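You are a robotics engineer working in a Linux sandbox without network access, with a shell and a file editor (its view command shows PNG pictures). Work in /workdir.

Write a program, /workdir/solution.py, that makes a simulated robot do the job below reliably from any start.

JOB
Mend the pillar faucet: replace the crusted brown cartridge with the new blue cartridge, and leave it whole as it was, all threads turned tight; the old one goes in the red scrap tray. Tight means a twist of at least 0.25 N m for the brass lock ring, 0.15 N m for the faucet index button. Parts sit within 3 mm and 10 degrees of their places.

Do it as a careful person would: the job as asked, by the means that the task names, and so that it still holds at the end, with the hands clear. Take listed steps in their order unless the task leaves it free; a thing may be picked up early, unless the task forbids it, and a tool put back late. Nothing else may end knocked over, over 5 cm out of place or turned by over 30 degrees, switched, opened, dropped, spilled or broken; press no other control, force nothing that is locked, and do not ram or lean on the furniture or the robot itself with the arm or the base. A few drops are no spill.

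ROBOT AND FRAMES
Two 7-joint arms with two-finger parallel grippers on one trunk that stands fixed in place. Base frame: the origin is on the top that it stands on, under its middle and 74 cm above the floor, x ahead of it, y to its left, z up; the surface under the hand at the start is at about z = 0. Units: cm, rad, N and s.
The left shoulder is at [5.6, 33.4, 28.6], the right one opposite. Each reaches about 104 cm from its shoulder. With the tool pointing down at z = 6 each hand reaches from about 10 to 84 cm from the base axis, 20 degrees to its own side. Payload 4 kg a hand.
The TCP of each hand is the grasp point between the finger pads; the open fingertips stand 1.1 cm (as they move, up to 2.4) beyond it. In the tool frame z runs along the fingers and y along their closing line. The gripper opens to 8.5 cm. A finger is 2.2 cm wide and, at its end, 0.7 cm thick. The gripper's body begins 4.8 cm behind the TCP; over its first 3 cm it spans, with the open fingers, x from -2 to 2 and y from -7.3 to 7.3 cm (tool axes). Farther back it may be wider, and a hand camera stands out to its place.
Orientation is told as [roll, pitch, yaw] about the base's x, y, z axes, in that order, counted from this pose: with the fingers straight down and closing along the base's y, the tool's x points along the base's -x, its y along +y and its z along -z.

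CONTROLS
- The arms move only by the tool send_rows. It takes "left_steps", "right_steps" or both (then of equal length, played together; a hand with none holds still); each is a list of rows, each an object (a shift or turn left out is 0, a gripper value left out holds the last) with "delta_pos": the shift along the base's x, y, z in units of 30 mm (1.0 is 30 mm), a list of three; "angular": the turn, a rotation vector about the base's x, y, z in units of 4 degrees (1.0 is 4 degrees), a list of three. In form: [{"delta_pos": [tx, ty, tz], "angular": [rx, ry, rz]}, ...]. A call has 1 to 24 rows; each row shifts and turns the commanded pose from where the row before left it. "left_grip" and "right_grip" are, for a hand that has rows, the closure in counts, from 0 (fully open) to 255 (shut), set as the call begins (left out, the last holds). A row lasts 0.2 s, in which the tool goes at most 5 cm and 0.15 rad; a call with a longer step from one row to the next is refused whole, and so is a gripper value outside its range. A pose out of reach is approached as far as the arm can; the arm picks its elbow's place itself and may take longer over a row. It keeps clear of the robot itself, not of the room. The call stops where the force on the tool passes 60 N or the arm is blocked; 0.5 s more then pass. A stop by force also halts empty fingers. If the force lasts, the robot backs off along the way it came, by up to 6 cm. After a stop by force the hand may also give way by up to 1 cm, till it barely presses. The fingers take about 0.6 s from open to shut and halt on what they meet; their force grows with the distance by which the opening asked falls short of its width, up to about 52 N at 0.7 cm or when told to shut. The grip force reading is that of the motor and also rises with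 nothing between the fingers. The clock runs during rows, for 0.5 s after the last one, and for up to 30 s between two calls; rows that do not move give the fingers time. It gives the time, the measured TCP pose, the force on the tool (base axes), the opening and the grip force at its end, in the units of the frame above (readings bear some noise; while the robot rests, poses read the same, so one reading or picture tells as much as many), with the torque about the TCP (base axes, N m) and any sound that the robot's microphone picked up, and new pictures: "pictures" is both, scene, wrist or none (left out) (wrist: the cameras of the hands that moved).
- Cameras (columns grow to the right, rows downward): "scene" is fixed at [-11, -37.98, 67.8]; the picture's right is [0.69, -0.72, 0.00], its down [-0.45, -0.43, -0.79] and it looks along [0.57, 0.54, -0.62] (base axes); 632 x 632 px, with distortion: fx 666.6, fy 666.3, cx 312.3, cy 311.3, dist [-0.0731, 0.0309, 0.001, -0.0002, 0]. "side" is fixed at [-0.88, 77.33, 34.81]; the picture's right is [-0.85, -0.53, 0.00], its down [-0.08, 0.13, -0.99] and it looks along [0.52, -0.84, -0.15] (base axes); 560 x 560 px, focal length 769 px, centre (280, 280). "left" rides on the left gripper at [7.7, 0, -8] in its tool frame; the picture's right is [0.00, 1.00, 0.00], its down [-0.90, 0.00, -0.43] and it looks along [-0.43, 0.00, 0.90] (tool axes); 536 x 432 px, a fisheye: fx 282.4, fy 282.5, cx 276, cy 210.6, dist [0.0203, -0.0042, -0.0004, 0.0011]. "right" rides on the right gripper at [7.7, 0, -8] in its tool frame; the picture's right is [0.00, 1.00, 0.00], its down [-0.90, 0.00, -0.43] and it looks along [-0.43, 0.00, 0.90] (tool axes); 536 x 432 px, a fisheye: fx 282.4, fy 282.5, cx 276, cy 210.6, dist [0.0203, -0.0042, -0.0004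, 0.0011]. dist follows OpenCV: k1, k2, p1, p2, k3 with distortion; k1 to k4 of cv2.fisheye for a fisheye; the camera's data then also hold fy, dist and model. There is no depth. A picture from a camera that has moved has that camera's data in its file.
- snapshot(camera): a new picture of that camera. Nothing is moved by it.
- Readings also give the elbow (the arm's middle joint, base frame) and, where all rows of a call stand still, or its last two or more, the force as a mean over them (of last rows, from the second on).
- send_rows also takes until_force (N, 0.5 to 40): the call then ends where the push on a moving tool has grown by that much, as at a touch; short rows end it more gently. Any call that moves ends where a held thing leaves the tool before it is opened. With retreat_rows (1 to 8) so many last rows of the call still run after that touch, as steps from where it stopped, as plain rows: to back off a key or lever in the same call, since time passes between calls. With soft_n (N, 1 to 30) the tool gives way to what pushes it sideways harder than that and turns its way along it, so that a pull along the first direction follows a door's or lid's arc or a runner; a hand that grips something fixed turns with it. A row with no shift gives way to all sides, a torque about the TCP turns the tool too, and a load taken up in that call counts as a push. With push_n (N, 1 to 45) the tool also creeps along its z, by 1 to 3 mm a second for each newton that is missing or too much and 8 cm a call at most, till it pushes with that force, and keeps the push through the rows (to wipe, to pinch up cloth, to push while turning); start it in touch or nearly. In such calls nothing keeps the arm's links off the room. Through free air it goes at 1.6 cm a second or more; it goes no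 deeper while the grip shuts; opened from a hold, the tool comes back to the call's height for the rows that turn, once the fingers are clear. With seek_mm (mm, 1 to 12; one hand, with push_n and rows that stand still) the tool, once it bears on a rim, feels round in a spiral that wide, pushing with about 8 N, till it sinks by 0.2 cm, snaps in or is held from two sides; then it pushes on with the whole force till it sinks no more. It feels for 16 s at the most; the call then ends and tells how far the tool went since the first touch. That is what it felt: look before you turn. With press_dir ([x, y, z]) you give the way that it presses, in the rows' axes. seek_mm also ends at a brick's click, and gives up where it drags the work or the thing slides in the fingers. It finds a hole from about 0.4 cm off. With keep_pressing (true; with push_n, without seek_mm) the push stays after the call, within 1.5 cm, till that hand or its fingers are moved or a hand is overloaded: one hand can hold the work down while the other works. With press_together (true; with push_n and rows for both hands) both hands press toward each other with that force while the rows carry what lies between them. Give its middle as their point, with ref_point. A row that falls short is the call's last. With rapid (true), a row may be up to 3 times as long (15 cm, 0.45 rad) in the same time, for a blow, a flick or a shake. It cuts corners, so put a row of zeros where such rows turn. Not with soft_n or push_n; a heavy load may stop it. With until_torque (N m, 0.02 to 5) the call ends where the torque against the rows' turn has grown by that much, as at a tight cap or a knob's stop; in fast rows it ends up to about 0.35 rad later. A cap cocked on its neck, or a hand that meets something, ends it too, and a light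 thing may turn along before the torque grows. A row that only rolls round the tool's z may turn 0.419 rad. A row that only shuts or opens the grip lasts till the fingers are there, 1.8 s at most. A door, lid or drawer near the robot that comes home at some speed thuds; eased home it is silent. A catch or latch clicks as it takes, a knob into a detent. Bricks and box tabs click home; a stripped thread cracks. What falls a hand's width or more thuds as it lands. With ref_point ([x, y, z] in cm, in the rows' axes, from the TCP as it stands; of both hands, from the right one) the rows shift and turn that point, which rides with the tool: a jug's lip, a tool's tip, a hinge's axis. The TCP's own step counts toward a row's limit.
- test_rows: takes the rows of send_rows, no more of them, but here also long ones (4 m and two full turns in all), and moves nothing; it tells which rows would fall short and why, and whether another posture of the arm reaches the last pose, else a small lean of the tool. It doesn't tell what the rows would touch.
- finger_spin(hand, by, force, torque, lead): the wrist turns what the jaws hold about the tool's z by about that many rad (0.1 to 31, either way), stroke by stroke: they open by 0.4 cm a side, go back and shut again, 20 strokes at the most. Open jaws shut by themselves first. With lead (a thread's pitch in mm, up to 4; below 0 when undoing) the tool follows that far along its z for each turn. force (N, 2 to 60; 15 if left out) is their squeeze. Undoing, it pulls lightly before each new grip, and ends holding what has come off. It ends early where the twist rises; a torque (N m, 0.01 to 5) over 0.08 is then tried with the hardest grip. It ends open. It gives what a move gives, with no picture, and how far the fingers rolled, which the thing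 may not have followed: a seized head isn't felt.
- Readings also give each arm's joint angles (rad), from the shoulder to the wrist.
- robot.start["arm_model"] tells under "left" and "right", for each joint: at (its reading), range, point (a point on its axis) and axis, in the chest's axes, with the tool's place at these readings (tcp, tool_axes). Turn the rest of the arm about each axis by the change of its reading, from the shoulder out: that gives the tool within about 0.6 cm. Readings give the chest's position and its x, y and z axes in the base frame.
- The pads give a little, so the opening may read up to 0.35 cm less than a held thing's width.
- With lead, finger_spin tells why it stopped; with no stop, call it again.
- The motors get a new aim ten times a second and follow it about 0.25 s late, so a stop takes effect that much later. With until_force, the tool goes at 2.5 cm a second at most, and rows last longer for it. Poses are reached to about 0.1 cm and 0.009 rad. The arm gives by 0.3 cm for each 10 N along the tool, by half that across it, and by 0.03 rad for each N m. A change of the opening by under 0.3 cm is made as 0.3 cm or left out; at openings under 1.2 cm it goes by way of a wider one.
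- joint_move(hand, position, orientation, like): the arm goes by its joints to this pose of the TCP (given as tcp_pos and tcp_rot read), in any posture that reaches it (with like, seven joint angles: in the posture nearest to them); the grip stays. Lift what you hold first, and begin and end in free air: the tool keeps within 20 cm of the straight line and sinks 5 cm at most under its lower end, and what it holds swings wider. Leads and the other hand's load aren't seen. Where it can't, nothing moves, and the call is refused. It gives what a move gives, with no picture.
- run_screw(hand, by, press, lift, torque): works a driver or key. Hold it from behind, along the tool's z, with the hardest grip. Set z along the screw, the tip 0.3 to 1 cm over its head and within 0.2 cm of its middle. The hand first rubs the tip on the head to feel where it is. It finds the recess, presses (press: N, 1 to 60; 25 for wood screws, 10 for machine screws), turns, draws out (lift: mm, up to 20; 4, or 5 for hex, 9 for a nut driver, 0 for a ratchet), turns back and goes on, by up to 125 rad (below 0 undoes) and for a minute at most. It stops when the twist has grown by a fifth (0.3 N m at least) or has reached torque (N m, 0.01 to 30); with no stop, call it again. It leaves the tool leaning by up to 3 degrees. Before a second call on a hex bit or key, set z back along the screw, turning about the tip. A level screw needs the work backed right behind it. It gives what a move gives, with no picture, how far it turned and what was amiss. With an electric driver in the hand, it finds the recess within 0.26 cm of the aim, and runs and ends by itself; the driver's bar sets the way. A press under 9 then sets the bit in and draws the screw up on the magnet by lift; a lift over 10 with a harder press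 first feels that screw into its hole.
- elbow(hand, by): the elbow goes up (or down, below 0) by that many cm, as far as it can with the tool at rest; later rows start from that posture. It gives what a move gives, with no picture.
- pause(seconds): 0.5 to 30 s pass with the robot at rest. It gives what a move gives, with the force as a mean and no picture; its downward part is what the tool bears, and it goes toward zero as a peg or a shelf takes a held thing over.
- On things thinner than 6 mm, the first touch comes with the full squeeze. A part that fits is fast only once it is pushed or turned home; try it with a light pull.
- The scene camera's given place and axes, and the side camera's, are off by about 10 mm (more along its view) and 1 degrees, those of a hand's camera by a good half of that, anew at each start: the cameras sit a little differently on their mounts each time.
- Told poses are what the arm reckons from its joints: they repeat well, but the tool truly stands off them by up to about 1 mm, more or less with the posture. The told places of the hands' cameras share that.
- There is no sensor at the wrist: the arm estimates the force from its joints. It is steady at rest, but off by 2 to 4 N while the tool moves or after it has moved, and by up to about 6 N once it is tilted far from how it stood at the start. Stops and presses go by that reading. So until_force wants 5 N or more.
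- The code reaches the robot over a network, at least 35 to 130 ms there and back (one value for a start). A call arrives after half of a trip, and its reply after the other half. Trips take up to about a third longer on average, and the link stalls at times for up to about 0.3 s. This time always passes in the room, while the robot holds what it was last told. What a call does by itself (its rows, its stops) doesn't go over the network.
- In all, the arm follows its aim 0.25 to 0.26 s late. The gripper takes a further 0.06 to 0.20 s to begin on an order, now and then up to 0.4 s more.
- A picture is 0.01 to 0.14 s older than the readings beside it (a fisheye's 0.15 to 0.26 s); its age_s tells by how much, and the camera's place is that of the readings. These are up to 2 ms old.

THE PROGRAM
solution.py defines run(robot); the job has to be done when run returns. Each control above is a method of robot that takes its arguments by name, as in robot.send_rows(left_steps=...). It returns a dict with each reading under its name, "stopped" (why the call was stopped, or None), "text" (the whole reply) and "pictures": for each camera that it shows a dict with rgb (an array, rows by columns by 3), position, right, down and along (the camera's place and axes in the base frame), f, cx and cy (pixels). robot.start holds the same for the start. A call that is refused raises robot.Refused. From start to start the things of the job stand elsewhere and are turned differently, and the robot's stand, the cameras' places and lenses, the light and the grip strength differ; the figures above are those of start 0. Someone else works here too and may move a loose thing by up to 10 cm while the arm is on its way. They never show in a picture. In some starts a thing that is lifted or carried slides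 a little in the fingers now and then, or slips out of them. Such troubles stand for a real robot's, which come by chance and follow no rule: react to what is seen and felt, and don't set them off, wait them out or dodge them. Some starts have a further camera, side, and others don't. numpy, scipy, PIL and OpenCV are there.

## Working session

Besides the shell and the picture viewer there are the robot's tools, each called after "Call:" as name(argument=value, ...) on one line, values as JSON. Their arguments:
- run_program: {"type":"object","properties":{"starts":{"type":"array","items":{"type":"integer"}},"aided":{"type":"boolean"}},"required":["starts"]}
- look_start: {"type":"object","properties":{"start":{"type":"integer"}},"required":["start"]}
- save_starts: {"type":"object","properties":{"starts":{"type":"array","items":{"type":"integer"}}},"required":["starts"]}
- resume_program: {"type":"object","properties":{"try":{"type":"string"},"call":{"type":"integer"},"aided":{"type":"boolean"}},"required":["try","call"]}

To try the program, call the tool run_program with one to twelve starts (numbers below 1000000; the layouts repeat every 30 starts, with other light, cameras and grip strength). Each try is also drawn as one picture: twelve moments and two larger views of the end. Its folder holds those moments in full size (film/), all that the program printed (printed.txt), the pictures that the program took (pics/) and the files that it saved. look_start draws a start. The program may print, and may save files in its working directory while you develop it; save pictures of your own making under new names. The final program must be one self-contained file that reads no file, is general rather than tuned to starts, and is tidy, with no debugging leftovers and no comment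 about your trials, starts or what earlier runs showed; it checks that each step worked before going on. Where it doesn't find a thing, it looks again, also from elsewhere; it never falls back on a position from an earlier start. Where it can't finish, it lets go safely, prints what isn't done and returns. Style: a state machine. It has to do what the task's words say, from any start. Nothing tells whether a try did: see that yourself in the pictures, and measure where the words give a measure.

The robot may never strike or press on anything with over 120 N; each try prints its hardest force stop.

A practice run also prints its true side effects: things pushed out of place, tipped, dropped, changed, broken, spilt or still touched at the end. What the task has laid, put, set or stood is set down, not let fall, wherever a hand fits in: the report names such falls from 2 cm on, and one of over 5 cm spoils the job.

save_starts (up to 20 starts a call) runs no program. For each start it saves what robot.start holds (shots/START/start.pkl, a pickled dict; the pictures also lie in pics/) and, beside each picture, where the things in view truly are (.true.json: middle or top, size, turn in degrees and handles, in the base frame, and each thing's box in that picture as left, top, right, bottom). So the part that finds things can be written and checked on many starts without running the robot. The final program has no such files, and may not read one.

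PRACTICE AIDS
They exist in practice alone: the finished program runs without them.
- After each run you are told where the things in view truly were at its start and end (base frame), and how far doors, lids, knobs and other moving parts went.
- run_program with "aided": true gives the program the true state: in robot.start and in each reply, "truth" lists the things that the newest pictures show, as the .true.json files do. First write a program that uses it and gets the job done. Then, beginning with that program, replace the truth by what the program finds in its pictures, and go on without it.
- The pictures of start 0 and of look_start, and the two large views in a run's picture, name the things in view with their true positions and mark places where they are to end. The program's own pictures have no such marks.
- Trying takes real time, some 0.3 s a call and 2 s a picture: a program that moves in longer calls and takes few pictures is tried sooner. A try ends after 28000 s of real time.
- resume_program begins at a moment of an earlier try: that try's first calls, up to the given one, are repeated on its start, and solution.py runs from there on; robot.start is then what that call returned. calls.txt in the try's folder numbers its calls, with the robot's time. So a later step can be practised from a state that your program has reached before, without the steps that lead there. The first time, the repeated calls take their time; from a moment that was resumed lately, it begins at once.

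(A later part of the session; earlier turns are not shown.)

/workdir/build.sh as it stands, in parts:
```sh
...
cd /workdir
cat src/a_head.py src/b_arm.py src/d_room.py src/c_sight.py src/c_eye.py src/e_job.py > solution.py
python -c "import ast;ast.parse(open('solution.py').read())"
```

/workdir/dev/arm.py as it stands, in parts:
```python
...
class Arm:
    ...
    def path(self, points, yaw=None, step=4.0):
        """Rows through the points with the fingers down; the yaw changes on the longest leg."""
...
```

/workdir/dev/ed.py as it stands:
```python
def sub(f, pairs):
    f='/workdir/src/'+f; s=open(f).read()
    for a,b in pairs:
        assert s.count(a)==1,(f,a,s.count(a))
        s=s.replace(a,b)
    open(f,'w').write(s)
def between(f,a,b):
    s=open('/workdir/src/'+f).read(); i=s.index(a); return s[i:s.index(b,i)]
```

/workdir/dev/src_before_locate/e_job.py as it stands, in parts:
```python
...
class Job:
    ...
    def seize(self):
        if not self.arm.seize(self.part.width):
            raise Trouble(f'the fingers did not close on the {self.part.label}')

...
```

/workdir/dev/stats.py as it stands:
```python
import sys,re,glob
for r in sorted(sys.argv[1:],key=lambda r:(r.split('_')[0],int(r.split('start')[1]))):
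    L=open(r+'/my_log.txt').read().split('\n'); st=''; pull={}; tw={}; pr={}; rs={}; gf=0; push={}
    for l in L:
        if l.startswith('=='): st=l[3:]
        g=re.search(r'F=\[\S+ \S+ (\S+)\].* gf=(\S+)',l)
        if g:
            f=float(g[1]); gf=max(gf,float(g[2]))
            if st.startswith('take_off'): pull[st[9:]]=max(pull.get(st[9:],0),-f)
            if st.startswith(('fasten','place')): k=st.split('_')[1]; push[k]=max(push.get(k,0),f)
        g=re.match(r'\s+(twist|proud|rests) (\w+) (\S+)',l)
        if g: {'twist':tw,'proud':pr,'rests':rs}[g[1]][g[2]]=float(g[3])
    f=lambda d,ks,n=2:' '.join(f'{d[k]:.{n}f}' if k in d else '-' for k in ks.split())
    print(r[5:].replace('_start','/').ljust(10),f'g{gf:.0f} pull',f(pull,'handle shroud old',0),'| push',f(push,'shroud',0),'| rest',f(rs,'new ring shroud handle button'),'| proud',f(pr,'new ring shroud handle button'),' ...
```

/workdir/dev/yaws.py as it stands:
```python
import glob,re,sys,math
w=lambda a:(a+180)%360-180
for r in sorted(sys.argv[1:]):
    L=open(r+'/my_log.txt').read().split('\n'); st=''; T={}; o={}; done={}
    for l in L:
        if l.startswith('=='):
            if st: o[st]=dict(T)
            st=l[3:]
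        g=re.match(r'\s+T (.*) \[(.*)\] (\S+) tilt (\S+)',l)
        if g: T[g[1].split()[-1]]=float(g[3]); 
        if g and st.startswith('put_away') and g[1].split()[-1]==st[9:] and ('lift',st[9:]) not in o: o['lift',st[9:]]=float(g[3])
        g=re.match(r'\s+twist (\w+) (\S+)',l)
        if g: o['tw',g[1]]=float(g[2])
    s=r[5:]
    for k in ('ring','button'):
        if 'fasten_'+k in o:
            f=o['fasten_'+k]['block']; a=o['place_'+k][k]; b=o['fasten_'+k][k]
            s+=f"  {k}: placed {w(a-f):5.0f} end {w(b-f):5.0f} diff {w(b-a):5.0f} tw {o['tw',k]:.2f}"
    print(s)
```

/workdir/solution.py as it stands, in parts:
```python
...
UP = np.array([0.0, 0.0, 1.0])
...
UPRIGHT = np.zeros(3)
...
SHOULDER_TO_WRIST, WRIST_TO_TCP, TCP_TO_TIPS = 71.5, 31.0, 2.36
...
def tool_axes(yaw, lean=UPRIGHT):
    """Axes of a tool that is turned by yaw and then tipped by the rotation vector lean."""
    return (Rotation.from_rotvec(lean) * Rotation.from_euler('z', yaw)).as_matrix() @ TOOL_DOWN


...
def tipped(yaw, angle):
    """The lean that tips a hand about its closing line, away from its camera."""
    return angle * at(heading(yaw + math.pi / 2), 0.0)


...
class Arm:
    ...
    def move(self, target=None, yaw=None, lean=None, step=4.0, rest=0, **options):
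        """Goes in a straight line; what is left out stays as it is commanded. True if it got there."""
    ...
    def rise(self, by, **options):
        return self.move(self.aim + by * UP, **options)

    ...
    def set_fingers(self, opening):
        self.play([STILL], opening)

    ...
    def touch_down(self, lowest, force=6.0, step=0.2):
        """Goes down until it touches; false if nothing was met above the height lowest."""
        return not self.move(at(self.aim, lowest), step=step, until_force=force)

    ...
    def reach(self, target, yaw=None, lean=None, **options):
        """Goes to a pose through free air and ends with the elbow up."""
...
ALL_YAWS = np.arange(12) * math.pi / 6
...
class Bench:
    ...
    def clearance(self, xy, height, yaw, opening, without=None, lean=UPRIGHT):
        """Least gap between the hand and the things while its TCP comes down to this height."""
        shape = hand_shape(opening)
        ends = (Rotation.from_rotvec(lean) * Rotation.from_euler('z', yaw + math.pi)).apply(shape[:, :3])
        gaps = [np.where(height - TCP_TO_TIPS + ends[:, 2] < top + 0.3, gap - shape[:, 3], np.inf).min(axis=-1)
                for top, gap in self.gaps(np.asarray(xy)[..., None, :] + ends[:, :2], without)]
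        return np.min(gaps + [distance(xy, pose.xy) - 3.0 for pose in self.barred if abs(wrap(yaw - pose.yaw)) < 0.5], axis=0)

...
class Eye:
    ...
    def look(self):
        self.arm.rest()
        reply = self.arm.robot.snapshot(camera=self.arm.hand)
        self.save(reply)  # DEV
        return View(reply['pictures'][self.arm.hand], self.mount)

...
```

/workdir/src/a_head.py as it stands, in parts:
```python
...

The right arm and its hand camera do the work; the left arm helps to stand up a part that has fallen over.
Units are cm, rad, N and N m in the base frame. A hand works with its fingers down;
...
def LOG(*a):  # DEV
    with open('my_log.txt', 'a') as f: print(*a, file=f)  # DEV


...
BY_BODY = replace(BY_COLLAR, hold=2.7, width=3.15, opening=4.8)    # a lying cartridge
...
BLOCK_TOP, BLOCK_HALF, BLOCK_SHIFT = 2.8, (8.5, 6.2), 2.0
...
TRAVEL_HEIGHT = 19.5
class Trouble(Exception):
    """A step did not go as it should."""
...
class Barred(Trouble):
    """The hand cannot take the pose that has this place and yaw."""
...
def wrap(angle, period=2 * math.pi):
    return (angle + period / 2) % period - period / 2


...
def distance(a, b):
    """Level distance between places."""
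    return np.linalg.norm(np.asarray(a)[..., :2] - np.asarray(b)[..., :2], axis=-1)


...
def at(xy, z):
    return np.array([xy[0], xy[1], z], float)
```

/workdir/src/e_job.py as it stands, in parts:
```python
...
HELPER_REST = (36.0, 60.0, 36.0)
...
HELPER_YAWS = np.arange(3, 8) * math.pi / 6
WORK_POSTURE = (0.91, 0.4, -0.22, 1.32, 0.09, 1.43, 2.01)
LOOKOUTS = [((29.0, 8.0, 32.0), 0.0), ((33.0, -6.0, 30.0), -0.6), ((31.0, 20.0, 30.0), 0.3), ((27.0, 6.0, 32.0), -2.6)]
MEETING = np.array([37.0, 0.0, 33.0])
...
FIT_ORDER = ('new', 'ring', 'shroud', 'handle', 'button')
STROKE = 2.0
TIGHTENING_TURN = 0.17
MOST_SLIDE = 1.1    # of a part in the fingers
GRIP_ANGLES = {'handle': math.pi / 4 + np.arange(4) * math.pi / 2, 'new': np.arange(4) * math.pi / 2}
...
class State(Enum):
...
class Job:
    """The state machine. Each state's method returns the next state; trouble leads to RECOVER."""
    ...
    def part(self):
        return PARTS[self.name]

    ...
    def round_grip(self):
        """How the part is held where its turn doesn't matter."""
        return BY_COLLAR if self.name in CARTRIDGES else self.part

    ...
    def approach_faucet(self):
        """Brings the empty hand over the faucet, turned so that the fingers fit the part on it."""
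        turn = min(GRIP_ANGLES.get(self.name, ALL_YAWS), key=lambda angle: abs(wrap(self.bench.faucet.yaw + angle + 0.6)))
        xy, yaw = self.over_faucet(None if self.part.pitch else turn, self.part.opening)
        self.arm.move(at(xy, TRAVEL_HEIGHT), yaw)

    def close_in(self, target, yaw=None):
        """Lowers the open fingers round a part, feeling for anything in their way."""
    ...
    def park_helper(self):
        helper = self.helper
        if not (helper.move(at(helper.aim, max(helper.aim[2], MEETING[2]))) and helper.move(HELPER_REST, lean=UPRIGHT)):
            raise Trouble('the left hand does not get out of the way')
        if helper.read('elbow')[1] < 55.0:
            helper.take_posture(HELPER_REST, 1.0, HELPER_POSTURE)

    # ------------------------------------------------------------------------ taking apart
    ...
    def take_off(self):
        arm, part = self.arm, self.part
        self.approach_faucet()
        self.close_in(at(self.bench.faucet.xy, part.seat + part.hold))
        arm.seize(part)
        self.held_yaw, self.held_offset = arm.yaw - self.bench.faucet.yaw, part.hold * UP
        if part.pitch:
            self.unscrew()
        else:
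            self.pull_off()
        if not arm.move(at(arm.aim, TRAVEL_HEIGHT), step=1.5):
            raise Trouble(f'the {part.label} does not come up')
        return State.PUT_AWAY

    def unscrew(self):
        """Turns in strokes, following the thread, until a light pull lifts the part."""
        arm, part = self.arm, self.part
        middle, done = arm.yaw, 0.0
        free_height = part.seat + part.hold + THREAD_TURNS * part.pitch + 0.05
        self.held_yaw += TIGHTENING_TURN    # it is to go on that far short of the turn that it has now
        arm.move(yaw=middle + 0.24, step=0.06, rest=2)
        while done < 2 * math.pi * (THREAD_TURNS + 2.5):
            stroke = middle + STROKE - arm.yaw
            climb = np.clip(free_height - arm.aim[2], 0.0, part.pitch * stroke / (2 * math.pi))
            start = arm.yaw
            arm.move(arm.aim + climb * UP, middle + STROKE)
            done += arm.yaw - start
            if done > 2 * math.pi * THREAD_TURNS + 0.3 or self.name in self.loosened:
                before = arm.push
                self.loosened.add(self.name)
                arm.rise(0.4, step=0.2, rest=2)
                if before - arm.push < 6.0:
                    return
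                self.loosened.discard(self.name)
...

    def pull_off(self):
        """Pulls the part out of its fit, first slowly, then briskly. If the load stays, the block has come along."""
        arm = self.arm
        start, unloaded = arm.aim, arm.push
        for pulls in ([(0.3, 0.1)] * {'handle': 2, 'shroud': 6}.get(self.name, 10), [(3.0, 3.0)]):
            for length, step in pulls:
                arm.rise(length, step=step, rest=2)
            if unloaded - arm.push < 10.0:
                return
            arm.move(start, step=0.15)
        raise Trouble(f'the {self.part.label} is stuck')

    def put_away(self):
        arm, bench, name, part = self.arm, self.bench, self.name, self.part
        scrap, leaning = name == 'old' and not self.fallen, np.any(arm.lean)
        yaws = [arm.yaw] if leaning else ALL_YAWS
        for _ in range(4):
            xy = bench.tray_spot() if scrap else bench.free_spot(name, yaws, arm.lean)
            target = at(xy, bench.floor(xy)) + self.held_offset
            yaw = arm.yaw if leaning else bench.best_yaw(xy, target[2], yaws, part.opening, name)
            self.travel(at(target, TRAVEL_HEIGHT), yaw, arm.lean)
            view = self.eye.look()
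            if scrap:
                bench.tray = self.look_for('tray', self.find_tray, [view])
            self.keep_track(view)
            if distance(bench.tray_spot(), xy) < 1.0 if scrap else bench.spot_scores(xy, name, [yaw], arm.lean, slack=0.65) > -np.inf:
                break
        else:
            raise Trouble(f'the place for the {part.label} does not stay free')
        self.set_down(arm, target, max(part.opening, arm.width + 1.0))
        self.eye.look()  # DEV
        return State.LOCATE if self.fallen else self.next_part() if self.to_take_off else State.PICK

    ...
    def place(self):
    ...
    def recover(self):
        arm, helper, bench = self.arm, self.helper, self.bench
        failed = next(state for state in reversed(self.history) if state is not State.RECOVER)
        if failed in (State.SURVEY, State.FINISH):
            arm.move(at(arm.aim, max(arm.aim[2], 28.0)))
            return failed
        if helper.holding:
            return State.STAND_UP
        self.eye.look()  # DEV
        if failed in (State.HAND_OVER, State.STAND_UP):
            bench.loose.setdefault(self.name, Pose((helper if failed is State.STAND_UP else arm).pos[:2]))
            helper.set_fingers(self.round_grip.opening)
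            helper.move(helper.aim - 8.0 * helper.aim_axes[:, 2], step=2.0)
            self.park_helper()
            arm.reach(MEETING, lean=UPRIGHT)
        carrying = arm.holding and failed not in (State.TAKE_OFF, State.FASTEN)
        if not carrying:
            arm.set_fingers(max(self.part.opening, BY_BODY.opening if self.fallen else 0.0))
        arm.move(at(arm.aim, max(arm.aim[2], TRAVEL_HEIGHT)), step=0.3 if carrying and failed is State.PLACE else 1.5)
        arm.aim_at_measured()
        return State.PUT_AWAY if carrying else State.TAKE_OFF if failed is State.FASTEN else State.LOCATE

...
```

```bash
cd /workdir; python dev/stats.py runs/033_*; for s in 84 88; do awk "/== take_off_old/{c++} c==1" runs/033_start$s/my_log.txt | awk '/== locate/{exit} 1' | grep -v "find\|label\|n=3 d=.0.0 0.0 0.0\|look\|elbow" | sed 's/ j7.*//; s/ o=None//; s/ w=-*0.00:/:/' | cut -c1-150 | tail -24; done
```

```text
033/63     g50 pull 3 10 11 | push 20 | rest 0.00 0.04 -0.04 -0.04 -0.02 | proud 0.12 -0.05 0.03 0.06 0.07 | tw 0.69 0.33 | 1  
033/64     g42 pull 1 15 10 | push 23 | rest 0.10 0.05 0.00 -0.02 0.11 | proud 0.21 -0.09 0.04 0.09 0.08 | tw 0.94 0.36 | 1  
033/65     g41 pull 0 16 8 | push 26 | rest 0.09 0.02 -0.01 -0.10 0.12 | proud 0.16 -0.06 0.04 0.08 0.06 | tw 0.50 0.43 | 1  
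033/67     g41 pull 3 18 10 | push 30 | rest 0.07 0.00 0.05 -0.12 0.07 | proud 0.15 -0.05 0.03 0.10 0.07 | tw 1.01 0.34 | 1  
033/72     g41 pull 2 9 14 | push 24 | rest 0.14 -0.11 -0.10 -0.08 0.10 | proud 0.24 0.01 0.09 0.15 0.16 | tw 0.83 0.33 | 1  
033/84     g49 pull 1 6 19 | push - | rest - - - - - | proud - - - - - | tw - - | 0  
033/85     g44 pull 3 7 10 | push 18 | rest 0.14 -0.03 -0.06 -0.08 0.05 | proud 0.19 -0.02 0.07 0.12 0.13 | tw 0.58 0.23 | 1  
033/87     g39 pull 3 8 10 | push 22 | rest 0.07 -0.07 -0.03 -0.08 0.12 | proud 0.20 -0.05 0.04 0.10 0.11 | tw 0.74 0.32 | 1  
033/88     g49 pull 1 6 19 | push - | rest - - - - - | proud - - - - - | tw - - | 0  
033/89     g52 pull 2 14 7 | push 25 | rest 0.00 -0.12 -0.03 -0.08 0.12 | proud 0.13 -0.09 -0.01 0.08 0.04 | tw 0.48 0.32 | 1  
[313.3] r n=1 d=[0.0 0.0 0.0]: p=[31.33 7.71 19.47] rot=[-0.004 0.002 -0.716] F=[1.7 0.3 2.5] Tz=-0.12 w=4.0 gf=0.1
[316.1] r n=11 d=[0.0 0.0 -5.4]: p=[31.34 7.76 14.05] rot=[-0.005 0.002 -0.716] F=[0.8 0.7 1.7] Tz=-0.07 w=4.0 gf=0.1
[317.2] r n=2 d=[0.04 -0.08 0.03]: p=[31.38 7.64 14.1] rot=[-0.004 0.002 -0.716] F=[0.6 1.0 1.6] Tz=-0.07 w=4.0 gf=0.1
[318.6] r n=4 d=[0.0 0.0 -1.2]: p=[31.35 7.68 12.86] rot=[-0.005 0.002 -0.716] F=[1.0 2.1 1.1] Tz=0.06 w=4.0 gf=0.0
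[319.8] r n=1 d=[0.0 0.0 0.0] w=0.00 o=0.0: p=[31.34 7.68 12.88] rot=[-0.005 0.002 -0.716] F=[0.5 1.3 2.8] Tz=0.11 w=2.08 gf=47.9
[321.4] r n=5 d=[0.0 0.0 0.3]: p=[31.34 7.68 12.89] rot=[-0.005 0.002 -0.716] F=[1.1 3.5 -7.6] Tz=0.05 w=2.08 gf=47.4
[323.1] r n=5 d=[0.0 0.0 0.3]: p=[31.42 7.63 12.97] rot=[-0.007 0.004 -0.714] F=[0.3 2.1 -14.1] Tz=0.09 w=2.08 gf=48.1
[324.7] r n=5 d=[0.0 0.0 0.3]: p=[31.39 7.64 13.2] rot=[-0.005 0.004 -0.716] F=[1.6 2.8 -15.7] Tz=-0.02 w=2.08 gf=48.2
[326.3] r n=5 d=[0.0 0.0 0.3]: p=[31.34 7.63 13.5] rot=[-0.005 0.004 -0.716] F=[0.5 3.3 -16.2] Tz=-0.05 w=2.08 gf=47.7
[328.0] r n=5 d=[0.0 0.0 0.3]: p=[31.38 7.67 13.85] rot=[-0.009 0.0 -0.717] F=[0.3 0.9 -15.8] Tz=-0.13 w=2.08 gf=48.0
[329.6] r n=5 d=[0.0 0.0 0.3]: p=[31.33 7.64 14.03] rot=[-0.011 -0.002 -0.714] F=[-1.5 0.1 -16.0] Tz=-0.07 w=2.08 gf=48.0
[331.2] r n=5 d=[0.0 0.0 0.3]: p=[31.36 7.58 14.32] rot=[-0.011 -0.003 -0.717] F=[0.5 -0.1 -17.0] Tz=-0.08 w=2.08 gf=48.3
[332.9] r n=5 d=[0.0 0.0 0.3]: p=[31.32 7.68 14.55] rot=[-0.01 -0.003 -0.716] F=[-0.2 -0.3 -17.9] Tz=-0.03 w=2.08 gf=47.9
[335.2] r n=5 d=[0.0 0.0 0.3]: p=[31.39 7.66 15.6] rot=[-0.002 0.001 -0.716] F=[1.1 0.4 -19.2] Tz=-0.12 w=2.11 gf=47.3
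[336.9] r n=5 d=[0.0 0.0 0.3]: p=[31.4 7.65 15.92] rot=[-0.003 0.0 -0.716] F=[1.0 0.6 -19.0] Tz=-0.13 w=2.11 gf=47.9
[341.5] r n=20 d=[0.0 0.0 -3.0]: p=[31.47 7.2 13.99] rot=[-0.003 -0.003 -0.717] F=[-3.1 -13.1 4.9] Tz=-0.06 w=2.11 gf=47.5
[342.7] r n=3 d=[0.0 0.0 3.0]: p=[31.42 7.67 15.91] rot=[-0.002 0.002 -0.716] F=[0.9 0.8 -17.4] Tz=-0.1 w=2.11 gf=48.2
[347.4] r n=20 d=[0.0 0.0 -3.0]: p=[31.33 7.02 14.14] rot=[-0.013 -0.007 -0.716] F=[-6.4 -18.8 9.3] Tz=0.05 w=2.11 gf=48.6
!! TAKE_OFF old the old cartridge is stuck
== recover_old
     T pillar faucet on its stone block [31.9, 8.5, 5.5] -102.0 tilt 1
     T crusted brown cartridge [31.5, 6.8, 11.9] -102.0 tilt 4
[352.1] r n=1 d=[0.0 0.0 0.0] w=0.00 o=4.0: p=[31.33 6.94 13.97] rot=[-0.008 0.0 -0.717] F=[0.7 0.0 1.5] Tz=-0.05 w=3.97 gf=0.0
[353.7] r n=5 d=[0.0 0.0 6.6]: p=[31.42 7.62 19.52] rot=[0.003 0.0 -0.717] F=[0.8 0.8 1.0] Tz=-0.17 w=3.97 gf=0.0
[312.6] r n=1 d=[-0.0 0.01 0.0]: p=[35.34 2.06 19.43] rot=[0.0 0.003 -0.544] F=[-0.3 0.2 1.1] Tz=0.08 w=3.95 gf=0.1
[313.4] r n=1 d=[0.0 0.0 0.0]: p=[35.34 2.06 19.43] rot=[0.0 0.003 -0.544] F=[-0.3 0.2 1.2] Tz=0.09 w=3.95 gf=0.1
[316.3] r n=11 d=[0.0 0.0 -5.4]: p=[35.35 2.09 14.07] rot=[-0.002 0.003 -0.544] F=[0.0 0.0 2.5] Tz=0.18 w=3.95 gf=0.0
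[317.7] r n=4 d=[0.0 0.0 -1.2]: p=[35.36 2.07 12.84] rot=[-0.002 0.003 -0.544] F=[-0.6 -0.3 2.1] Tz=0.1 w=3.95 gf=0.2
[318.8] r n=1 d=[0.0 0.0 0.0] w=0.00 o=0.0: p=[35.35 2.05 12.86] rot=[-0.002 0.003 -0.544] F=[-0.5 -0.6 2.3] Tz=0.1 w=2.08 gf=49.1
[320.4] r n=5 d=[0.0 0.0 0.3]: p=[35.35 2.05 12.87] rot=[-0.002 0.003 -0.544] F=[0.4 1.1 -6.5] Tz=0.07 w=2.08 gf=48.5
[322.0] r n=5 d=[0.0 0.0 0.3]: p=[35.31 2.04 12.93] rot=[-0.004 0.003 -0.544] F=[-0.3 -0.6 -13.0] Tz=0.12 w=2.08 gf=49.4
[323.7] r n=5 d=[0.0 0.0 0.3]: p=[35.34 2.07 13.2] rot=[-0.003 0.007 -0.543] F=[-0.7 0.0 -14.5] Tz=0.05 w=2.08 gf=48.7
[325.3] r n=5 d=[0.0 0.0 0.3]: p=[35.28 2.01 13.44] rot=[-0.004 0.005 -0.544] F=[-0.6 0.1 -15.1] Tz=-0.09 w=2.08 gf=49.0
[326.9] r n=5 d=[0.0 0.0 0.3]: p=[35.34 2.01 13.69] rot=[-0.011 0.002 -0.545] F=[0.7 -1.0 -16.4] Tz=-0.05 w=2.08 gf=48.2
[328.6] r n=5 d=[0.0 0.0 0.3]: p=[35.27 2.06 13.96] rot=[-0.012 0.002 -0.545] F=[0.9 0.2 -18.2] Tz=-0.08 w=2.08 gf=48.9
[330.2] r n=5 d=[0.0 0.0 0.3]: p=[35.3 1.99 14.28] rot=[-0.012 0.002 -0.545] F=[0.6 -0.1 -18.4] Tz=0.04 w=2.08 gf=49.2
[332.6] r n=5 d=[0.0 0.0 0.3]: p=[35.38 2.07 15.3] rot=[-0.005 0.003 -0.544] F=[-0.6 -1.2 -18.3] Tz=0.08 w=2.08 gf=48.7
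[334.2] r n=5 d=[0.0 0.0 0.3]: p=[35.32 2.1 15.58] rot=[-0.005 0.003 -0.544] F=[1.1 -1.7 -17.6] Tz=0.02 w=2.08 gf=48.4
[335.9] r n=5 d=[0.0 0.0 0.3]: p=[35.32 2.09 15.93] rot=[-0.005 0.003 -0.544] F=[0.9 -2.2 -17.4] Tz=-0.02 w=2.08 gf=48.6
[340.5] r n=20 d=[0.0 0.0 -3.0]: p=[35.44 1.78 13.63] rot=[-0.002 0.002 -0.547] F=[-0.7 -9.2 -2.7] Tz=0.17 w=2.08 gf=48.5
[341.7] r n=3 d=[0.0 0.0 3.0]: p=[35.31 2.03 15.89] rot=[-0.003 0.005 -0.545] F=[-0.7 -0.6 -18.7] Tz=0.06 w=2.12 gf=48.9
[346.4] r n=20 d=[0.0 0.0 -3.0]: p=[35.41 1.55 13.88] rot=[-0.005 0.001 -0.548] F=[-2.8 -14.0 2.5] Tz=0.03 w=2.12 gf=48.4
!! TAKE_OFF old the old cartridge is stuck
== recover_old
     T pillar faucet on its stone block [35.6, 3.3, 5.6] -92.0 tilt 1
     T crusted brown cartridge [35.4, 1.5, 11.7] -92.0 tilt 4
[350.5] r n=1 d=[0.0 0.0 0.0] w=0.00 o=4.0: p=[35.39 1.44 13.72] rot=[0.002 0.005 -0.548] F=[0.2 -0.5 1.8] Tz=0.11 w=3.95 gf=0.0
[352.1] r n=5 d=[0.0 0.0 6.6]: p=[35.33 2.02 19.48] rot=[0.002 0.005 -0.548] F=[0.3 -0.3 0.3] Tz=0.02 w=3.95 gf=0.0
```

```bash
cd /workdir && for s in 032_start62 032_start61 033_start87; do awk "/== take_off_old/{c++} c==1" runs/$s/my_log.txt | awk '/== put_away/{exit} 1' | grep "^\[" | tail -12 | sed 's/.* p=\[\S* \S* \(\S*\)\].* F=\(\[[^]]*\]\).*/\1 \2/' | tr '\n' ';'; echo; done; python dev/yaws.py runs/033_*
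```

```text
12.89 [-0.2 0.7 -0.7];12.89 [0.4 1.2 -9.5];12.94 [-0.2 1.4 -17.0];13.16 [0.5 2.0 -17.7];14.03 [-0.8 -0.7 -16.2];14.35 [0.5 -0.9 -16.8];14.64 [0.9 1.4 -18.7];15.8 [-2.4 -4.8 -2.8];16.08 [-0.7 -0.9 1.6];16.16 [-0.3 -0.5 -1.3];16.48 [-0.5 0.5 -0.9];19.44 [-1.0 0.3 -1.5];
12.88 [-1.0 1.0 1.1];12.88 [-0.6 1.7 -8.3];13.0 [-1.0 1.1 -14.4];13.26 [-1.1 1.5 -15.2];13.55 [-1.4 1.7 -15.5];13.88 [-1.5 2.2 -16.2];14.16 [-1.4 1.5 -14.5];15.14 [-3.1 -0.4 -9.9];15.74 [-1.8 0.9 0.4];15.97 [-1.5 0.2 -0.2];16.34 [-1.2 0.9 0.0];19.54 [-1.8 0.7 0.3];
12.92 [1.1 -1.9 1.6];12.92 [1.8 -0.5 -4.7];13.15 [0.3 0.0 -8.7];13.53 [0.5 -1.0 -8.8];13.82 [1.1 -1.0 -10.2];14.11 [1.8 -0.8 -8.5];14.36 [2.5 -0.7 -8.0];14.8 [0.3 -1.6 -5.6];15.09 [0.3 -0.5 -6.8];15.53 [0.6 -0.5 -1.9];15.85 [0.5 0.1 -1.5];19.55 [0.7 -0.5 -2.0];
033_start63  ring: placed    11 end     5 diff    -6 tw 0.69  button: placed    13 end     7 diff    -6 tw 0.33
033_start64  ring: placed     7 end    -4 diff   -11 tw 0.94  button: placed    -7 end   -15 diff    -8 tw 0.36
033_start65  ring: placed    10 end     6 diff    -4 tw 0.50  button: placed    11 end     0 diff   -11 tw 0.43
033_start67  ring: placed    13 end     3 diff   -10 tw 1.01  button: placed     2 end    -6 diff    -8 tw 0.34
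033_start72  ring: placed     9 end    -5 diff   -14 tw 0.83  button: placed    14 end     6 diff    -8 tw 0.33
033_start84
033_start85  ring: placed    14 end     6 diff    -8 tw 0.58  button: placed    14 end     2 diff   -12 tw 0.23
033_start87  ring: placed    13 end     7 diff    -6 tw 0.74  button: placed    13 end     1 diff   -12 tw 0.32
033_start88
033_start89  ring: placed    14 end     8 diff    -6 tw 0.48  button: placed     9 end     1 diff    -8 tw 0.32
```

```bash
cd /workdir && python - <<'E'
import sys; sys.path.insert(0,'dev')
from ed import *
sub('a_head.py',[("The right arm and its hand camera do the work; the left arm helps to stand up a part that has fallen over.",
"The right arm and its hand camera do the work. The left arm holds the faucet down against a pull,\nand helps to stand up a part that has fallen over.")])
sub('e_job.py',[
("WORK_POSTURE = ","HOLDING_SPOT, HOLDING_LEAN = (5.0, -3.4), 0.6   # of the left fingertips on the block\nWORK_POSTURE = "),
("STROKE = 2.0\n","TIGHT_FITS = {'shroud': 2.0, 'old': 3.2}    # how far they are pulled\nSTROKE = 2.0\n"),
("""        turn = min(GRIP_ANGLES.get(self.name, ALL_YAWS), key=lambda angle: abs(wrap(self.bench.faucet.yaw + angle + 0.6)))
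""","""        spout = self.bench.faucet.yaw
        turn = min(GRIP_ANGLES.get(self.name, [-0.25 - spout]), key=lambda angle: abs(wrap(spout + angle + 0.6)))
"""),
("""        helper = self.helper
        if not (helper.move(at(helper.aim, max(helper.aim[2], MEETING[2]))) and helper.move(HELPER_REST, lean=UPRIGHT)):
""","""        helper = self.helper
        if distance(helper.aim, HELPER_REST) < 1.0:
            return
        back = helper.aim - 12.0 * np.any(helper.lean) * helper.aim_axes[:, 2]
        if not (helper.move(back, step=2.0) and helper.move(at(back, max(back[2], MEETING[2]))) and helper.move(HELPER_REST, lean=UPRIGHT)):
"""),
("""        self.close_in(at(self.bench.faucet.xy, part.seat + part.hold))
        arm.seize(part)
""","""        self.close_in(at(self.bench.faucet.xy, part.seat + part.hold))
        if self.name in TIGHT_FITS and len(self.bench.barred) < 3:
            self.hold_down()
        arm.seize(part)
"""),
("""            raise Trouble(f'the {part.label} does not come up')
        return State.PUT_AWAY
""","""            raise Trouble(f'the {part.label} does not come up')
        self.park_helper()
        return State.PUT_AWAY

    def hold_down(self):
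        \"\"\"The left fingertips press on the block beside the spout, so that a pull does not lift the faucet.\"\"\"
        helper, bench = self.helper, self.bench
        tips = at(bench.faucet.place(HOLDING_SPOT), BLOCK_TOP + 1.5)
        yaws = [bench.faucet.yaw + math.pi - aside for aside in (0.9, 1.15, 0.65, 1.45)]
        yaw = max(yaws, key=lambda yaw: min(bench.clearance(tips[:2], tips[2] + TCP_TO_TIPS, yaw, 0.0, lean=tipped(yaw, -HOLDING_LEAN)), 0.8))
        lean = tipped(yaw, -HOLDING_LEAN)
        along = tool_axes(yaw, lean)[:, 2]
        target = tips - TCP_TO_TIPS * along
        LOG('   hold', [round(float(bench.clearance(tips[:2], tips[2] + TCP_TO_TIPS, y, 0.0, lean=tipped(y, -HOLDING_LEAN))), 1) for y in yaws])  # DEV
        helper.reach(helper.aim, yaw, opening=0.0)
        helper.reach(target - 14.0 * along, yaw, lean)
        helper.reach(target, step=0.5, until_force=15.0)
        unloaded = helper.push
        if not (helper.touch_down(target[2] - 2.0) and helper.rise(-0.7, step=0.15, rest=2) and helper.push - unloaded > 12.0):
            raise Barred('the left hand does not get to hold the block down', target, yaw)
        self.eye.look()  # DEV
"""),
(between('e_job.py',"    def pull_off(self):","    def put_away(self):"),'''    def pull_off(self):
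        """Pulls the part slowly out of its fit. If the load stays, it has not come free."""
        arm = self.arm
        start, unloaded = arm.aim, arm.push
        for _ in range(4):  # DEV
            arm.rise(TIGHT_FITS.get(self.name, 0.8) / 4, step=0.08, rest=2); LOG('      left', self.helper.reply['left_contact_force'], arm.reply['left_contact_force'], arm.reply['left_tcp_pos'])  # DEV
        arm.move(start + TIGHT_FITS.get(self.name, 0.8) * UP, step=0.08, rest=2)
        if unloaded - arm.push > 10.0:
            arm.move(start, step=0.15, until_force=25.0)
            raise Trouble(f'the {self.part.label} is stuck')

'''),
("""            helper.set_fingers(self.round_grip.opening)
            helper.move(helper.aim - 8.0 * helper.aim_axes[:, 2], step=2.0)
            self.park_helper()
            arm.reach(MEETING, lean=UPRIGHT)
        carrying = arm.holding and failed not in (State.TAKE_OFF, State.FASTEN)
        if not carrying:
            arm.set_fingers(max(self.part.opening, BY_BODY.opening if self.fallen else 0.0))
""","""            helper.set_fingers(self.round_grip.opening)
            self.park_helper()
            arm.reach(MEETING, lean=UPRIGHT)
        lifted = failed not in (State.TAKE_OFF, State.FASTEN) or arm.aim[2] > TRAVEL_HEIGHT - 0.5
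        carrying = arm.holding and lifted
        if not carrying:
            arm.set_fingers(max(self.part.opening, BY_BODY.opening if self.fallen else 0.0))
        self.park_helper()
"""),
])
open('dev/short.py','w').write('''


class ShortJob(Job):
    def pick(self):
        return None if self.name == 'new' else Job.pick(self)


def run(robot):
    try:
        ShortJob(robot).run()
    except Exception as e:
        LOG(traceback.format_exc()); print('CRASH', repr(e))
''')
E
./build.sh && cat dev/short.py >> solution.py; grep -n "self.reply" src/*.py | head -20
```

```text
src/b_arm.py:56:        self.robot, self.hand, self.reply = robot, hand, robot.start
src/b_arm.py:63:        return np.array(self.reply[f'{self.hand}_{name}'], float)
src/b_arm.py:106:            self.reply = getattr(self.robot, control)(**arguments)
src/b_arm.py:110:        text, stopped = self.reply['text'], self.reply['stopped'] or ''
src/b_arm.py:122:        r = self.reply; h = self.hand  # DEV
src/b_arm.py:139:                if "on the row's line" in (self.reply['stopped'] or ''):
src/b_arm.py:159:            if 'left the tool' not in (self.reply['stopped'] or ''):
src/b_arm.py:212:            if not arrived and self.reply['stopped']:
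src/b_arm.py:213:                raise Barred(self.reply['stopped'], target, yaw)
```

```bash
cd /workdir && cat build.sh && wc -l src/*.py solution.py && cat dev/short.py && cat src/a_head.py src/b_arm.py
```

```text
#!/bin/sh
cd /workdir
cat src/a_head.py src/b_arm.py src/d_room.py src/c_sight.py src/c_eye.py src/e_job.py > solution.py
python -c "import ast;ast.parse(open('solution.py').read())"
    98 src/a_head.py
   225 src/b_arm.py
   191 src/c_eye.py
   152 src/c_sight.py
   136 src/d_room.py
   644 src/e_job.py
  1459 solution.py
  2905 total



class ShortJob(Job):
    def pick(self):
        return None if self.name == 'new' else Job.pick(self)


def run(robot):
    try:
        ShortJob(robot).run()
    except Exception as e:
        LOG(traceback.format_exc()); print('CRASH', repr(e))
"""Replaces the cartridge of a pillar faucet.

The right arm and its hand camera do the work. The left arm holds the faucet down against a pull,
and helps to stand up a part that has fallen over.
Units are cm, rad, N and N m in the base frame. A hand works with its fingers down;
"yaw" is its turn about the vertical, at which the camera sits on the side yaw + pi.
"""
import math
from dataclasses import dataclass, replace
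from enum import Enum, auto
from itertools import chain

import cv2
import numpy as np
from scipy.optimize import least_squares
from scipy.spatial.transform import Rotation
import pickle, traceback  # DEV


def LOG(*a):  # DEV
    with open('my_log.txt', 'a') as f: print(*a, file=f)  # DEV


@dataclass(frozen=True)
class Part:
    label: str
    radius: float       # of its outline
    height: float
    seat: float         # height of its foot in the whole faucet
    hold: float         # TCP over its foot while it is held
    width: float        # between the fingers while it is held
    opening: float      # of the fingers on their way to it
    face: float         # height over its foot of the face on which the fingertips feel and press it
    straddle: float     # opening of the fingers for that
    pitch: float = 0.0  # of its thread
    twist: float = 0.0  # to which it is tightened


PARTS = {
    'button': Part('index button', 1.3, 1.4, 13.7, 2.7, 2.55, 4.4, 1.4, 1.4, pitch=0.15, twist=0.27),
    'handle': Part('cross handle', 2.9, 1.8, 11.9, 2.55, 3.81, 6.5, 1.8, 1.4),
    'shroud': Part('bell shroud', 2.55, 3.0, 8.8, 2.35, 5.05, 6.8, 3.0, 2.4),
    'ring': Part('lock ring', 2.25, 1.8, 9.0, 2.45, 4.37, 6.0, 1.8, 2.8, pitch=0.2, twist=0.5),
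    'old': Part('old cartridge', 1.65, 7.9, 6.8, 6.1, 2.1, 4.0, 5.0, 1.4),
    'new': Part('new cartridge', 1.65, 7.9, 6.8, 7.5, 0.88, 3.0, 5.0, 1.4),
}
CARTRIDGES = ('old', 'new')
BY_COLLAR = PARTS['old']
BY_BODY = replace(BY_COLLAR, hold=2.7, width=3.15, opening=4.8)    # a lying cartridge
BODY_RADIUS, BODY_MIDDLE, COLLAR_MIDDLE = 1.5, 1.75, 4.25
THREAD_TURNS = 4
STUD_TOP, NECK_TOP, SPOUT_TOP = 14.7, 10.0, 7.5
BOARD_TOP, BOARD_HALF = 0.8, (26.5, 13.5)
BLOCK_TOP, BLOCK_HALF, BLOCK_SHIFT = 2.8, (8.5, 6.2), 2.0
TRAY_FLOOR, TRAY_RIM, TRAY_HALF = 1.2, 3.2, (5.0, 6.5)
TRAVEL_HEIGHT = 19.5


class Trouble(Exception):
    """A step did not go as it should."""


class Dropped(Trouble):
    """The held part has left the fingers."""


class Barred(Trouble):
    """The hand cannot take the pose that has this place and yaw."""

    def __init__(self, why, xy, yaw):
        super().__init__(why)
        self.place = np.array(xy[:2]), yaw


def wrap(angle, period=2 * math.pi):
    return (angle + period / 2) % period - period / 2


def heading(angle):
    return np.array([math.cos(angle), math.sin(angle)])


def bearing(vector):
    return np.arctan2(vector[..., 1], vector[..., 0])


def distance(a, b):
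    """Level distance between places."""
    return np.linalg.norm(np.asarray(a)[..., :2] - np.asarray(b)[..., :2], axis=-1)


def turned(points, angle):
    """Points (x, y) turned about the origin."""
    return np.asarray(points) @ np.array([heading(angle), heading(angle + math.pi / 2)])


def at(xy, z):
    return np.array([xy[0], xy[1], z], float)


# ---------------------------------------------------------------------------- arm

TOOL_DOWN = np.diag([-1.0, 1.0, -1.0])
UP = np.array([0.0, 0.0, 1.0])
LEFT = np.array([0.0, 1.0, 0.0])
STILL = (np.zeros(3), np.zeros(3))
UPRIGHT = np.zeros(3)
SHOULDERS = {'right': np.array([6.0, -33.0, 28.6]), 'left': np.array([6.0, 33.0, 28.6])}
SHOULDER_TO_WRIST, WRIST_TO_TCP, TCP_TO_TIPS = 71.5, 31.0, 2.36
LEAST_REACH, MOST_REACH = 27.0, 67.0
FINGER_HALF_WIDTH = 1.1
YAW_RANGE = 2.5


def tool_axes(yaw, lean=UPRIGHT):
    """Axes of a tool that is turned by yaw and then tipped by the rotation vector lean."""
    return (Rotation.from_rotvec(lean) * Rotation.from_euler('z', yaw)).as_matrix() @ TOOL_DOWN


def turn_between(axes_from, axes_to):
    return Rotation.from_matrix(axes_to @ axes_from.T).as_rotvec()


def free_yaw(xy):
    """The yaw at which the right arm's last joint is in the middle of its range."""
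    return bearing(np.asarray(xy)[..., :2] - SHOULDERS['right'][:2]) - math.pi


def within_range(xy, yaws):
    """Those of the yaws that the right hand can take at this place, as it counts them."""
    middle = free_yaw(xy)
    return [middle + wrap(yaw - middle) for yaw in yaws if abs(wrap(yaw - middle)) < YAW_RANGE]


def tipped(yaw, angle):
    """The lean that tips a hand about its closing line, away from its camera."""
    return angle * at(heading(yaw + math.pi / 2), 0.0)


def lean_to_reach(xy):
    """The right hand stands upright, unless the place is so far that its wrist has to stay nearer."""
    shoulder = SHOULDERS['right']
    for angle in np.arange(0.0, 0.6, 0.1):
        if math.hypot(distance(xy, shoulder) - WRIST_TO_TCP * math.sin(angle),
                      TRAVEL_HEIGHT + WRIST_TO_TCP * math.cos(angle) - shoulder[2]) < SHOULDER_TO_WRIST:
            return tipped(free_yaw(xy), angle)
    raise Trouble('a place is out of reach')


class Arm:
    """One arm. Rows count from the commanded pose, so it keeps track of that: aim and aim_axes."""

    def __init__(self, robot, hand):
        self.robot, self.hand, self.reply = robot, hand, robot.start
        self.sounds = ''
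        self.held_width = None
        self.yaw, self.lean = 0.0, UPRIGHT
        self.aim_at_measured()

    def read(self, name):
        return np.array(self.reply[f'{self.hand}_{name}'], float)

    @property
    def pos(self):
        return self.read('tcp_pos')

    @property
    def axes(self):
        return Rotation.from_euler('xyz', self.read('tcp_rot')).as_matrix() @ TOOL_DOWN

    @property
    def width(self):
        return float(self.read('gripper_width'))

    @property
    def holding(self):
        return self.held_width is not None

    @property
    def push(self):
        """Force with which the tool presses down."""
        return self.read('contact_force')[2]

    @property
    def twist(self):
        """Torque with which the tool turns clockwise, seen from above."""
        return self.read('ft_torque')[2]

    def aim_at_measured(self, roll=0.0):
        """Takes over the measured pose; roll is about how far the last joint has turned meanwhile."""
        self.aim, self.aim_axes = self.pos, self.axes
        axis = np.cross(UP, -self.aim_axes[:, 2])
        sine = np.linalg.norm(axis)
        lean = axis * math.atan2(sine, -self.aim_axes[2, 2]) / max(sine, 1e-9)
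        if np.linalg.norm(lean - self.lean) > 0.03:
            self.lean = lean if np.linalg.norm(lean) > 0.03 else UPRIGHT
        level = Rotation.from_rotvec(-self.lean).as_matrix() @ self.aim_axes
        self.yaw += roll + wrap(bearing(-level[:2, 0]) - self.yaw - roll)

    def call(self, control, **arguments):
        """Runs a control; true if the arm got where it was sent."""
        last_joint = self.read('joint angles')[6]
        try:
            self.reply = getattr(self.robot, control)(**arguments)
        except self.robot.Refused as refusal:
            raise Trouble(f'a move was refused: {refusal}') from None
        self.log(control)  # DEV
        text, stopped = self.reply['text'], self.reply['stopped'] or ''
        self.sounds += ' '.join(line for line in text.split('\n') if line.startswith('heard'))
        lost = self.holding and ('left the tool' in stopped or self.width < self.held_width - 0.45)
        short = bool(stopped) or (control == 'send_rows' and 'out of reach' in text)
        if lost or (short and "on the row's line" not in stopped):
            self.aim_at_measured(self.read('joint angles')[6] - last_joint)
        if lost:
            self.held_width = None
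            raise Dropped('the part slipped out of the fingers')
        return not short

    def log(self, control):  # DEV
        r = self.reply; h = self.hand  # DEV
        LOG(f"[{r['time']:.1f}] {h[0]} {getattr(self, 'note', '') or control}: p={r[h+'_tcp_pos']} rot={r[h+'_tcp_rot']} F={r[h+'_contact_force']} Tz={r[h+'_ft_torque'][2]} w={r[h+'_gripper_width']} gf={r[h+'_grip_force']} j7={r[h+'_joint angles'][6]} e={np.round(r[h+'_elbow']).astype(int).tolist()}".replace(', ', ' '))  # DEV
        self.note = ''  # DEV
        for l in r['text'].split('\n'):  # DEV
            if not l.startswith(('left_', 'right_', 'time', 'chest')) and 'joints allow' not in l and control != 'elbow': LOG('     |', l[:150])  # DEV

    def play(self, rows, opening=None, **options):
        """Plays rows of (shift, turn); true if all of them ran to their end."""
        if opening is not None:
            options[f'{self.hand}_grip'] = int(round(np.clip(255 - opening / 8.5 * 252, 0, 255)))
            self.held_width = None
        for first in range(0, len(rows), 24):
            some = rows[first:first + 24]
            options[f'{self.hand}_steps'] = [{'delta_pos': (shift / 3).tolist(), 'angular': (turn / math.radians(4)).tolist()}
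                                             for shift, turn in some]
            self.note = f"n={len(some)} d={np.round(sum(p[0] for p in some), 2).tolist()} w={sum(p[1] for p in some)[2]:.2f} o={opening}"  # DEV
            if not self.call('send_rows', **options):
                if "on the row's line" in (self.reply['stopped'] or ''):
                    along = some[0][0] / (np.linalg.norm(some[0][0]) + 1e-9)
                    self.aim = self.aim + along * np.dot(self.pos - self.aim, along)
                    if np.linalg.norm(turn_between(self.axes, self.aim_axes)) > 0.012:
                        self.aim_axes = self.axes
                return False
            for shift, turn in some:
                self.aim = self.aim + shift
                self.aim_axes = Rotation.from_rotvec(turn).as_matrix() @ self.aim_axes
        return True

    def move(self, target=None, yaw=None, lean=None, step=4.0, rest=0, **options):
        """Goes in a straight line; what is left out stays as it is commanded. True if it got there."""
        target = self.aim if target is None else np.asarray(target, float)
        yaw = self.yaw if yaw is None else yaw
        lean = self.lean if lean is None else lean
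        for _ in range(3):
            if self.play(self.rows_to(target, yaw, lean, step) + [STILL] * rest, **options):
                self.yaw, self.lean = yaw, lean
                return True
            if 'left the tool' not in (self.reply['stopped'] or ''):
                break
        return False

    def rows_to(self, target, yaw, lean, step):
        shift, roll = target - self.aim, yaw - self.yaw
        tip = np.linalg.norm(lean - self.lean) + np.linalg.norm(turn_between(self.aim_axes, tool_axes(self.yaw, self.lean)))
        only_roll = np.linalg.norm(shift[:2]) + tip + np.linalg.norm(lean) < 1e-6 and abs(shift[2]) < 0.035 * abs(roll)
        count = max(1, math.ceil(np.linalg.norm(shift) / step - 1e-6), math.ceil((abs(roll) + tip) / (0.41 if only_roll else 0.14)))
        poses = [self.aim_axes] + [tool_axes(self.yaw + roll * k / count, self.lean + (lean - self.lean) * k / count)
                                   for k in range(1, count + 1)]
        return [(shift / count, turn_between(a, b)) for a, b in zip(poses, poses[1:])]

    def rise(self, by, **options):
        return self.move(self.aim + by * UP, **options)

    def rest(self):
        self.play([STILL] * 3)

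    def set_fingers(self, opening):
        self.play([STILL], opening)

    def seize(self, part, tolerance=0.3):
        self.set_fingers(0.0)
        if abs(self.width - part.width) > tolerance:
            raise Trouble('the fingers did not close on the part')
        self.held_width = self.width

    def touch_down(self, lowest, force=6.0, step=0.2):
        """Goes down until it touches; false if nothing was met above the height lowest."""
        return not self.move(at(self.aim, lowest), step=step, until_force=force)

    def settle(self, target):
        """Takes out what is left between the measured pose and the commanded one; the aim then counts as the target."""
        for _ in range(2):
            miss = target - self.pos
            askew = np.linalg.norm(turn_between(self.axes, self.aim_axes)) > 0.007
            if np.linalg.norm(miss[:2]) < 0.08 and abs(miss[2]) < 0.15 and not askew:
                break
            if askew:
                self.aim_axes = self.axes
            self.move(self.aim + miss * (0.7 if np.linalg.norm(miss) < 0.25 else 1.0), rest=1)
        if np.linalg.norm(target - self.pos) > 0.35:
            raise Barred('the hand does not get to its place', target, self.yaw)
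        self.aim = np.array(target)

    def reach(self, target, yaw=None, lean=None, **options):
        """Goes to a pose through free air and ends with the elbow up."""
        yaw = self.yaw if yaw is None else yaw
        lean = self.lean if lean is None else lean
        shoulder = SHOULDERS[self.hand]
        for _ in range(4):
            arrived = self.move(target, yaw, lean, **options)
            if not arrived and self.reply['stopped']:
                raise Barred(self.reply['stopped'], target, yaw)
            side = heading(bearing(self.pos - WRIST_TO_TCP * self.axes[:, 2] - shoulder) + math.pi / 2)
            if abs(np.dot((self.read('elbow') - shoulder)[:2], side)) > 8.0:
                self.call('elbow', hand=self.hand, by=40)
                self.aim = self.pos
            if arrived:
                return
        raise Barred('a place is out of reach', target, yaw)

    def take_posture(self, target, yaw, joints):
        self.call('joint_move', hand=self.hand, position=list(target), orientation=[0.0, 0.0, yaw], like=list(joints))
        self.yaw = yaw
        self.aim_at_measured()
```

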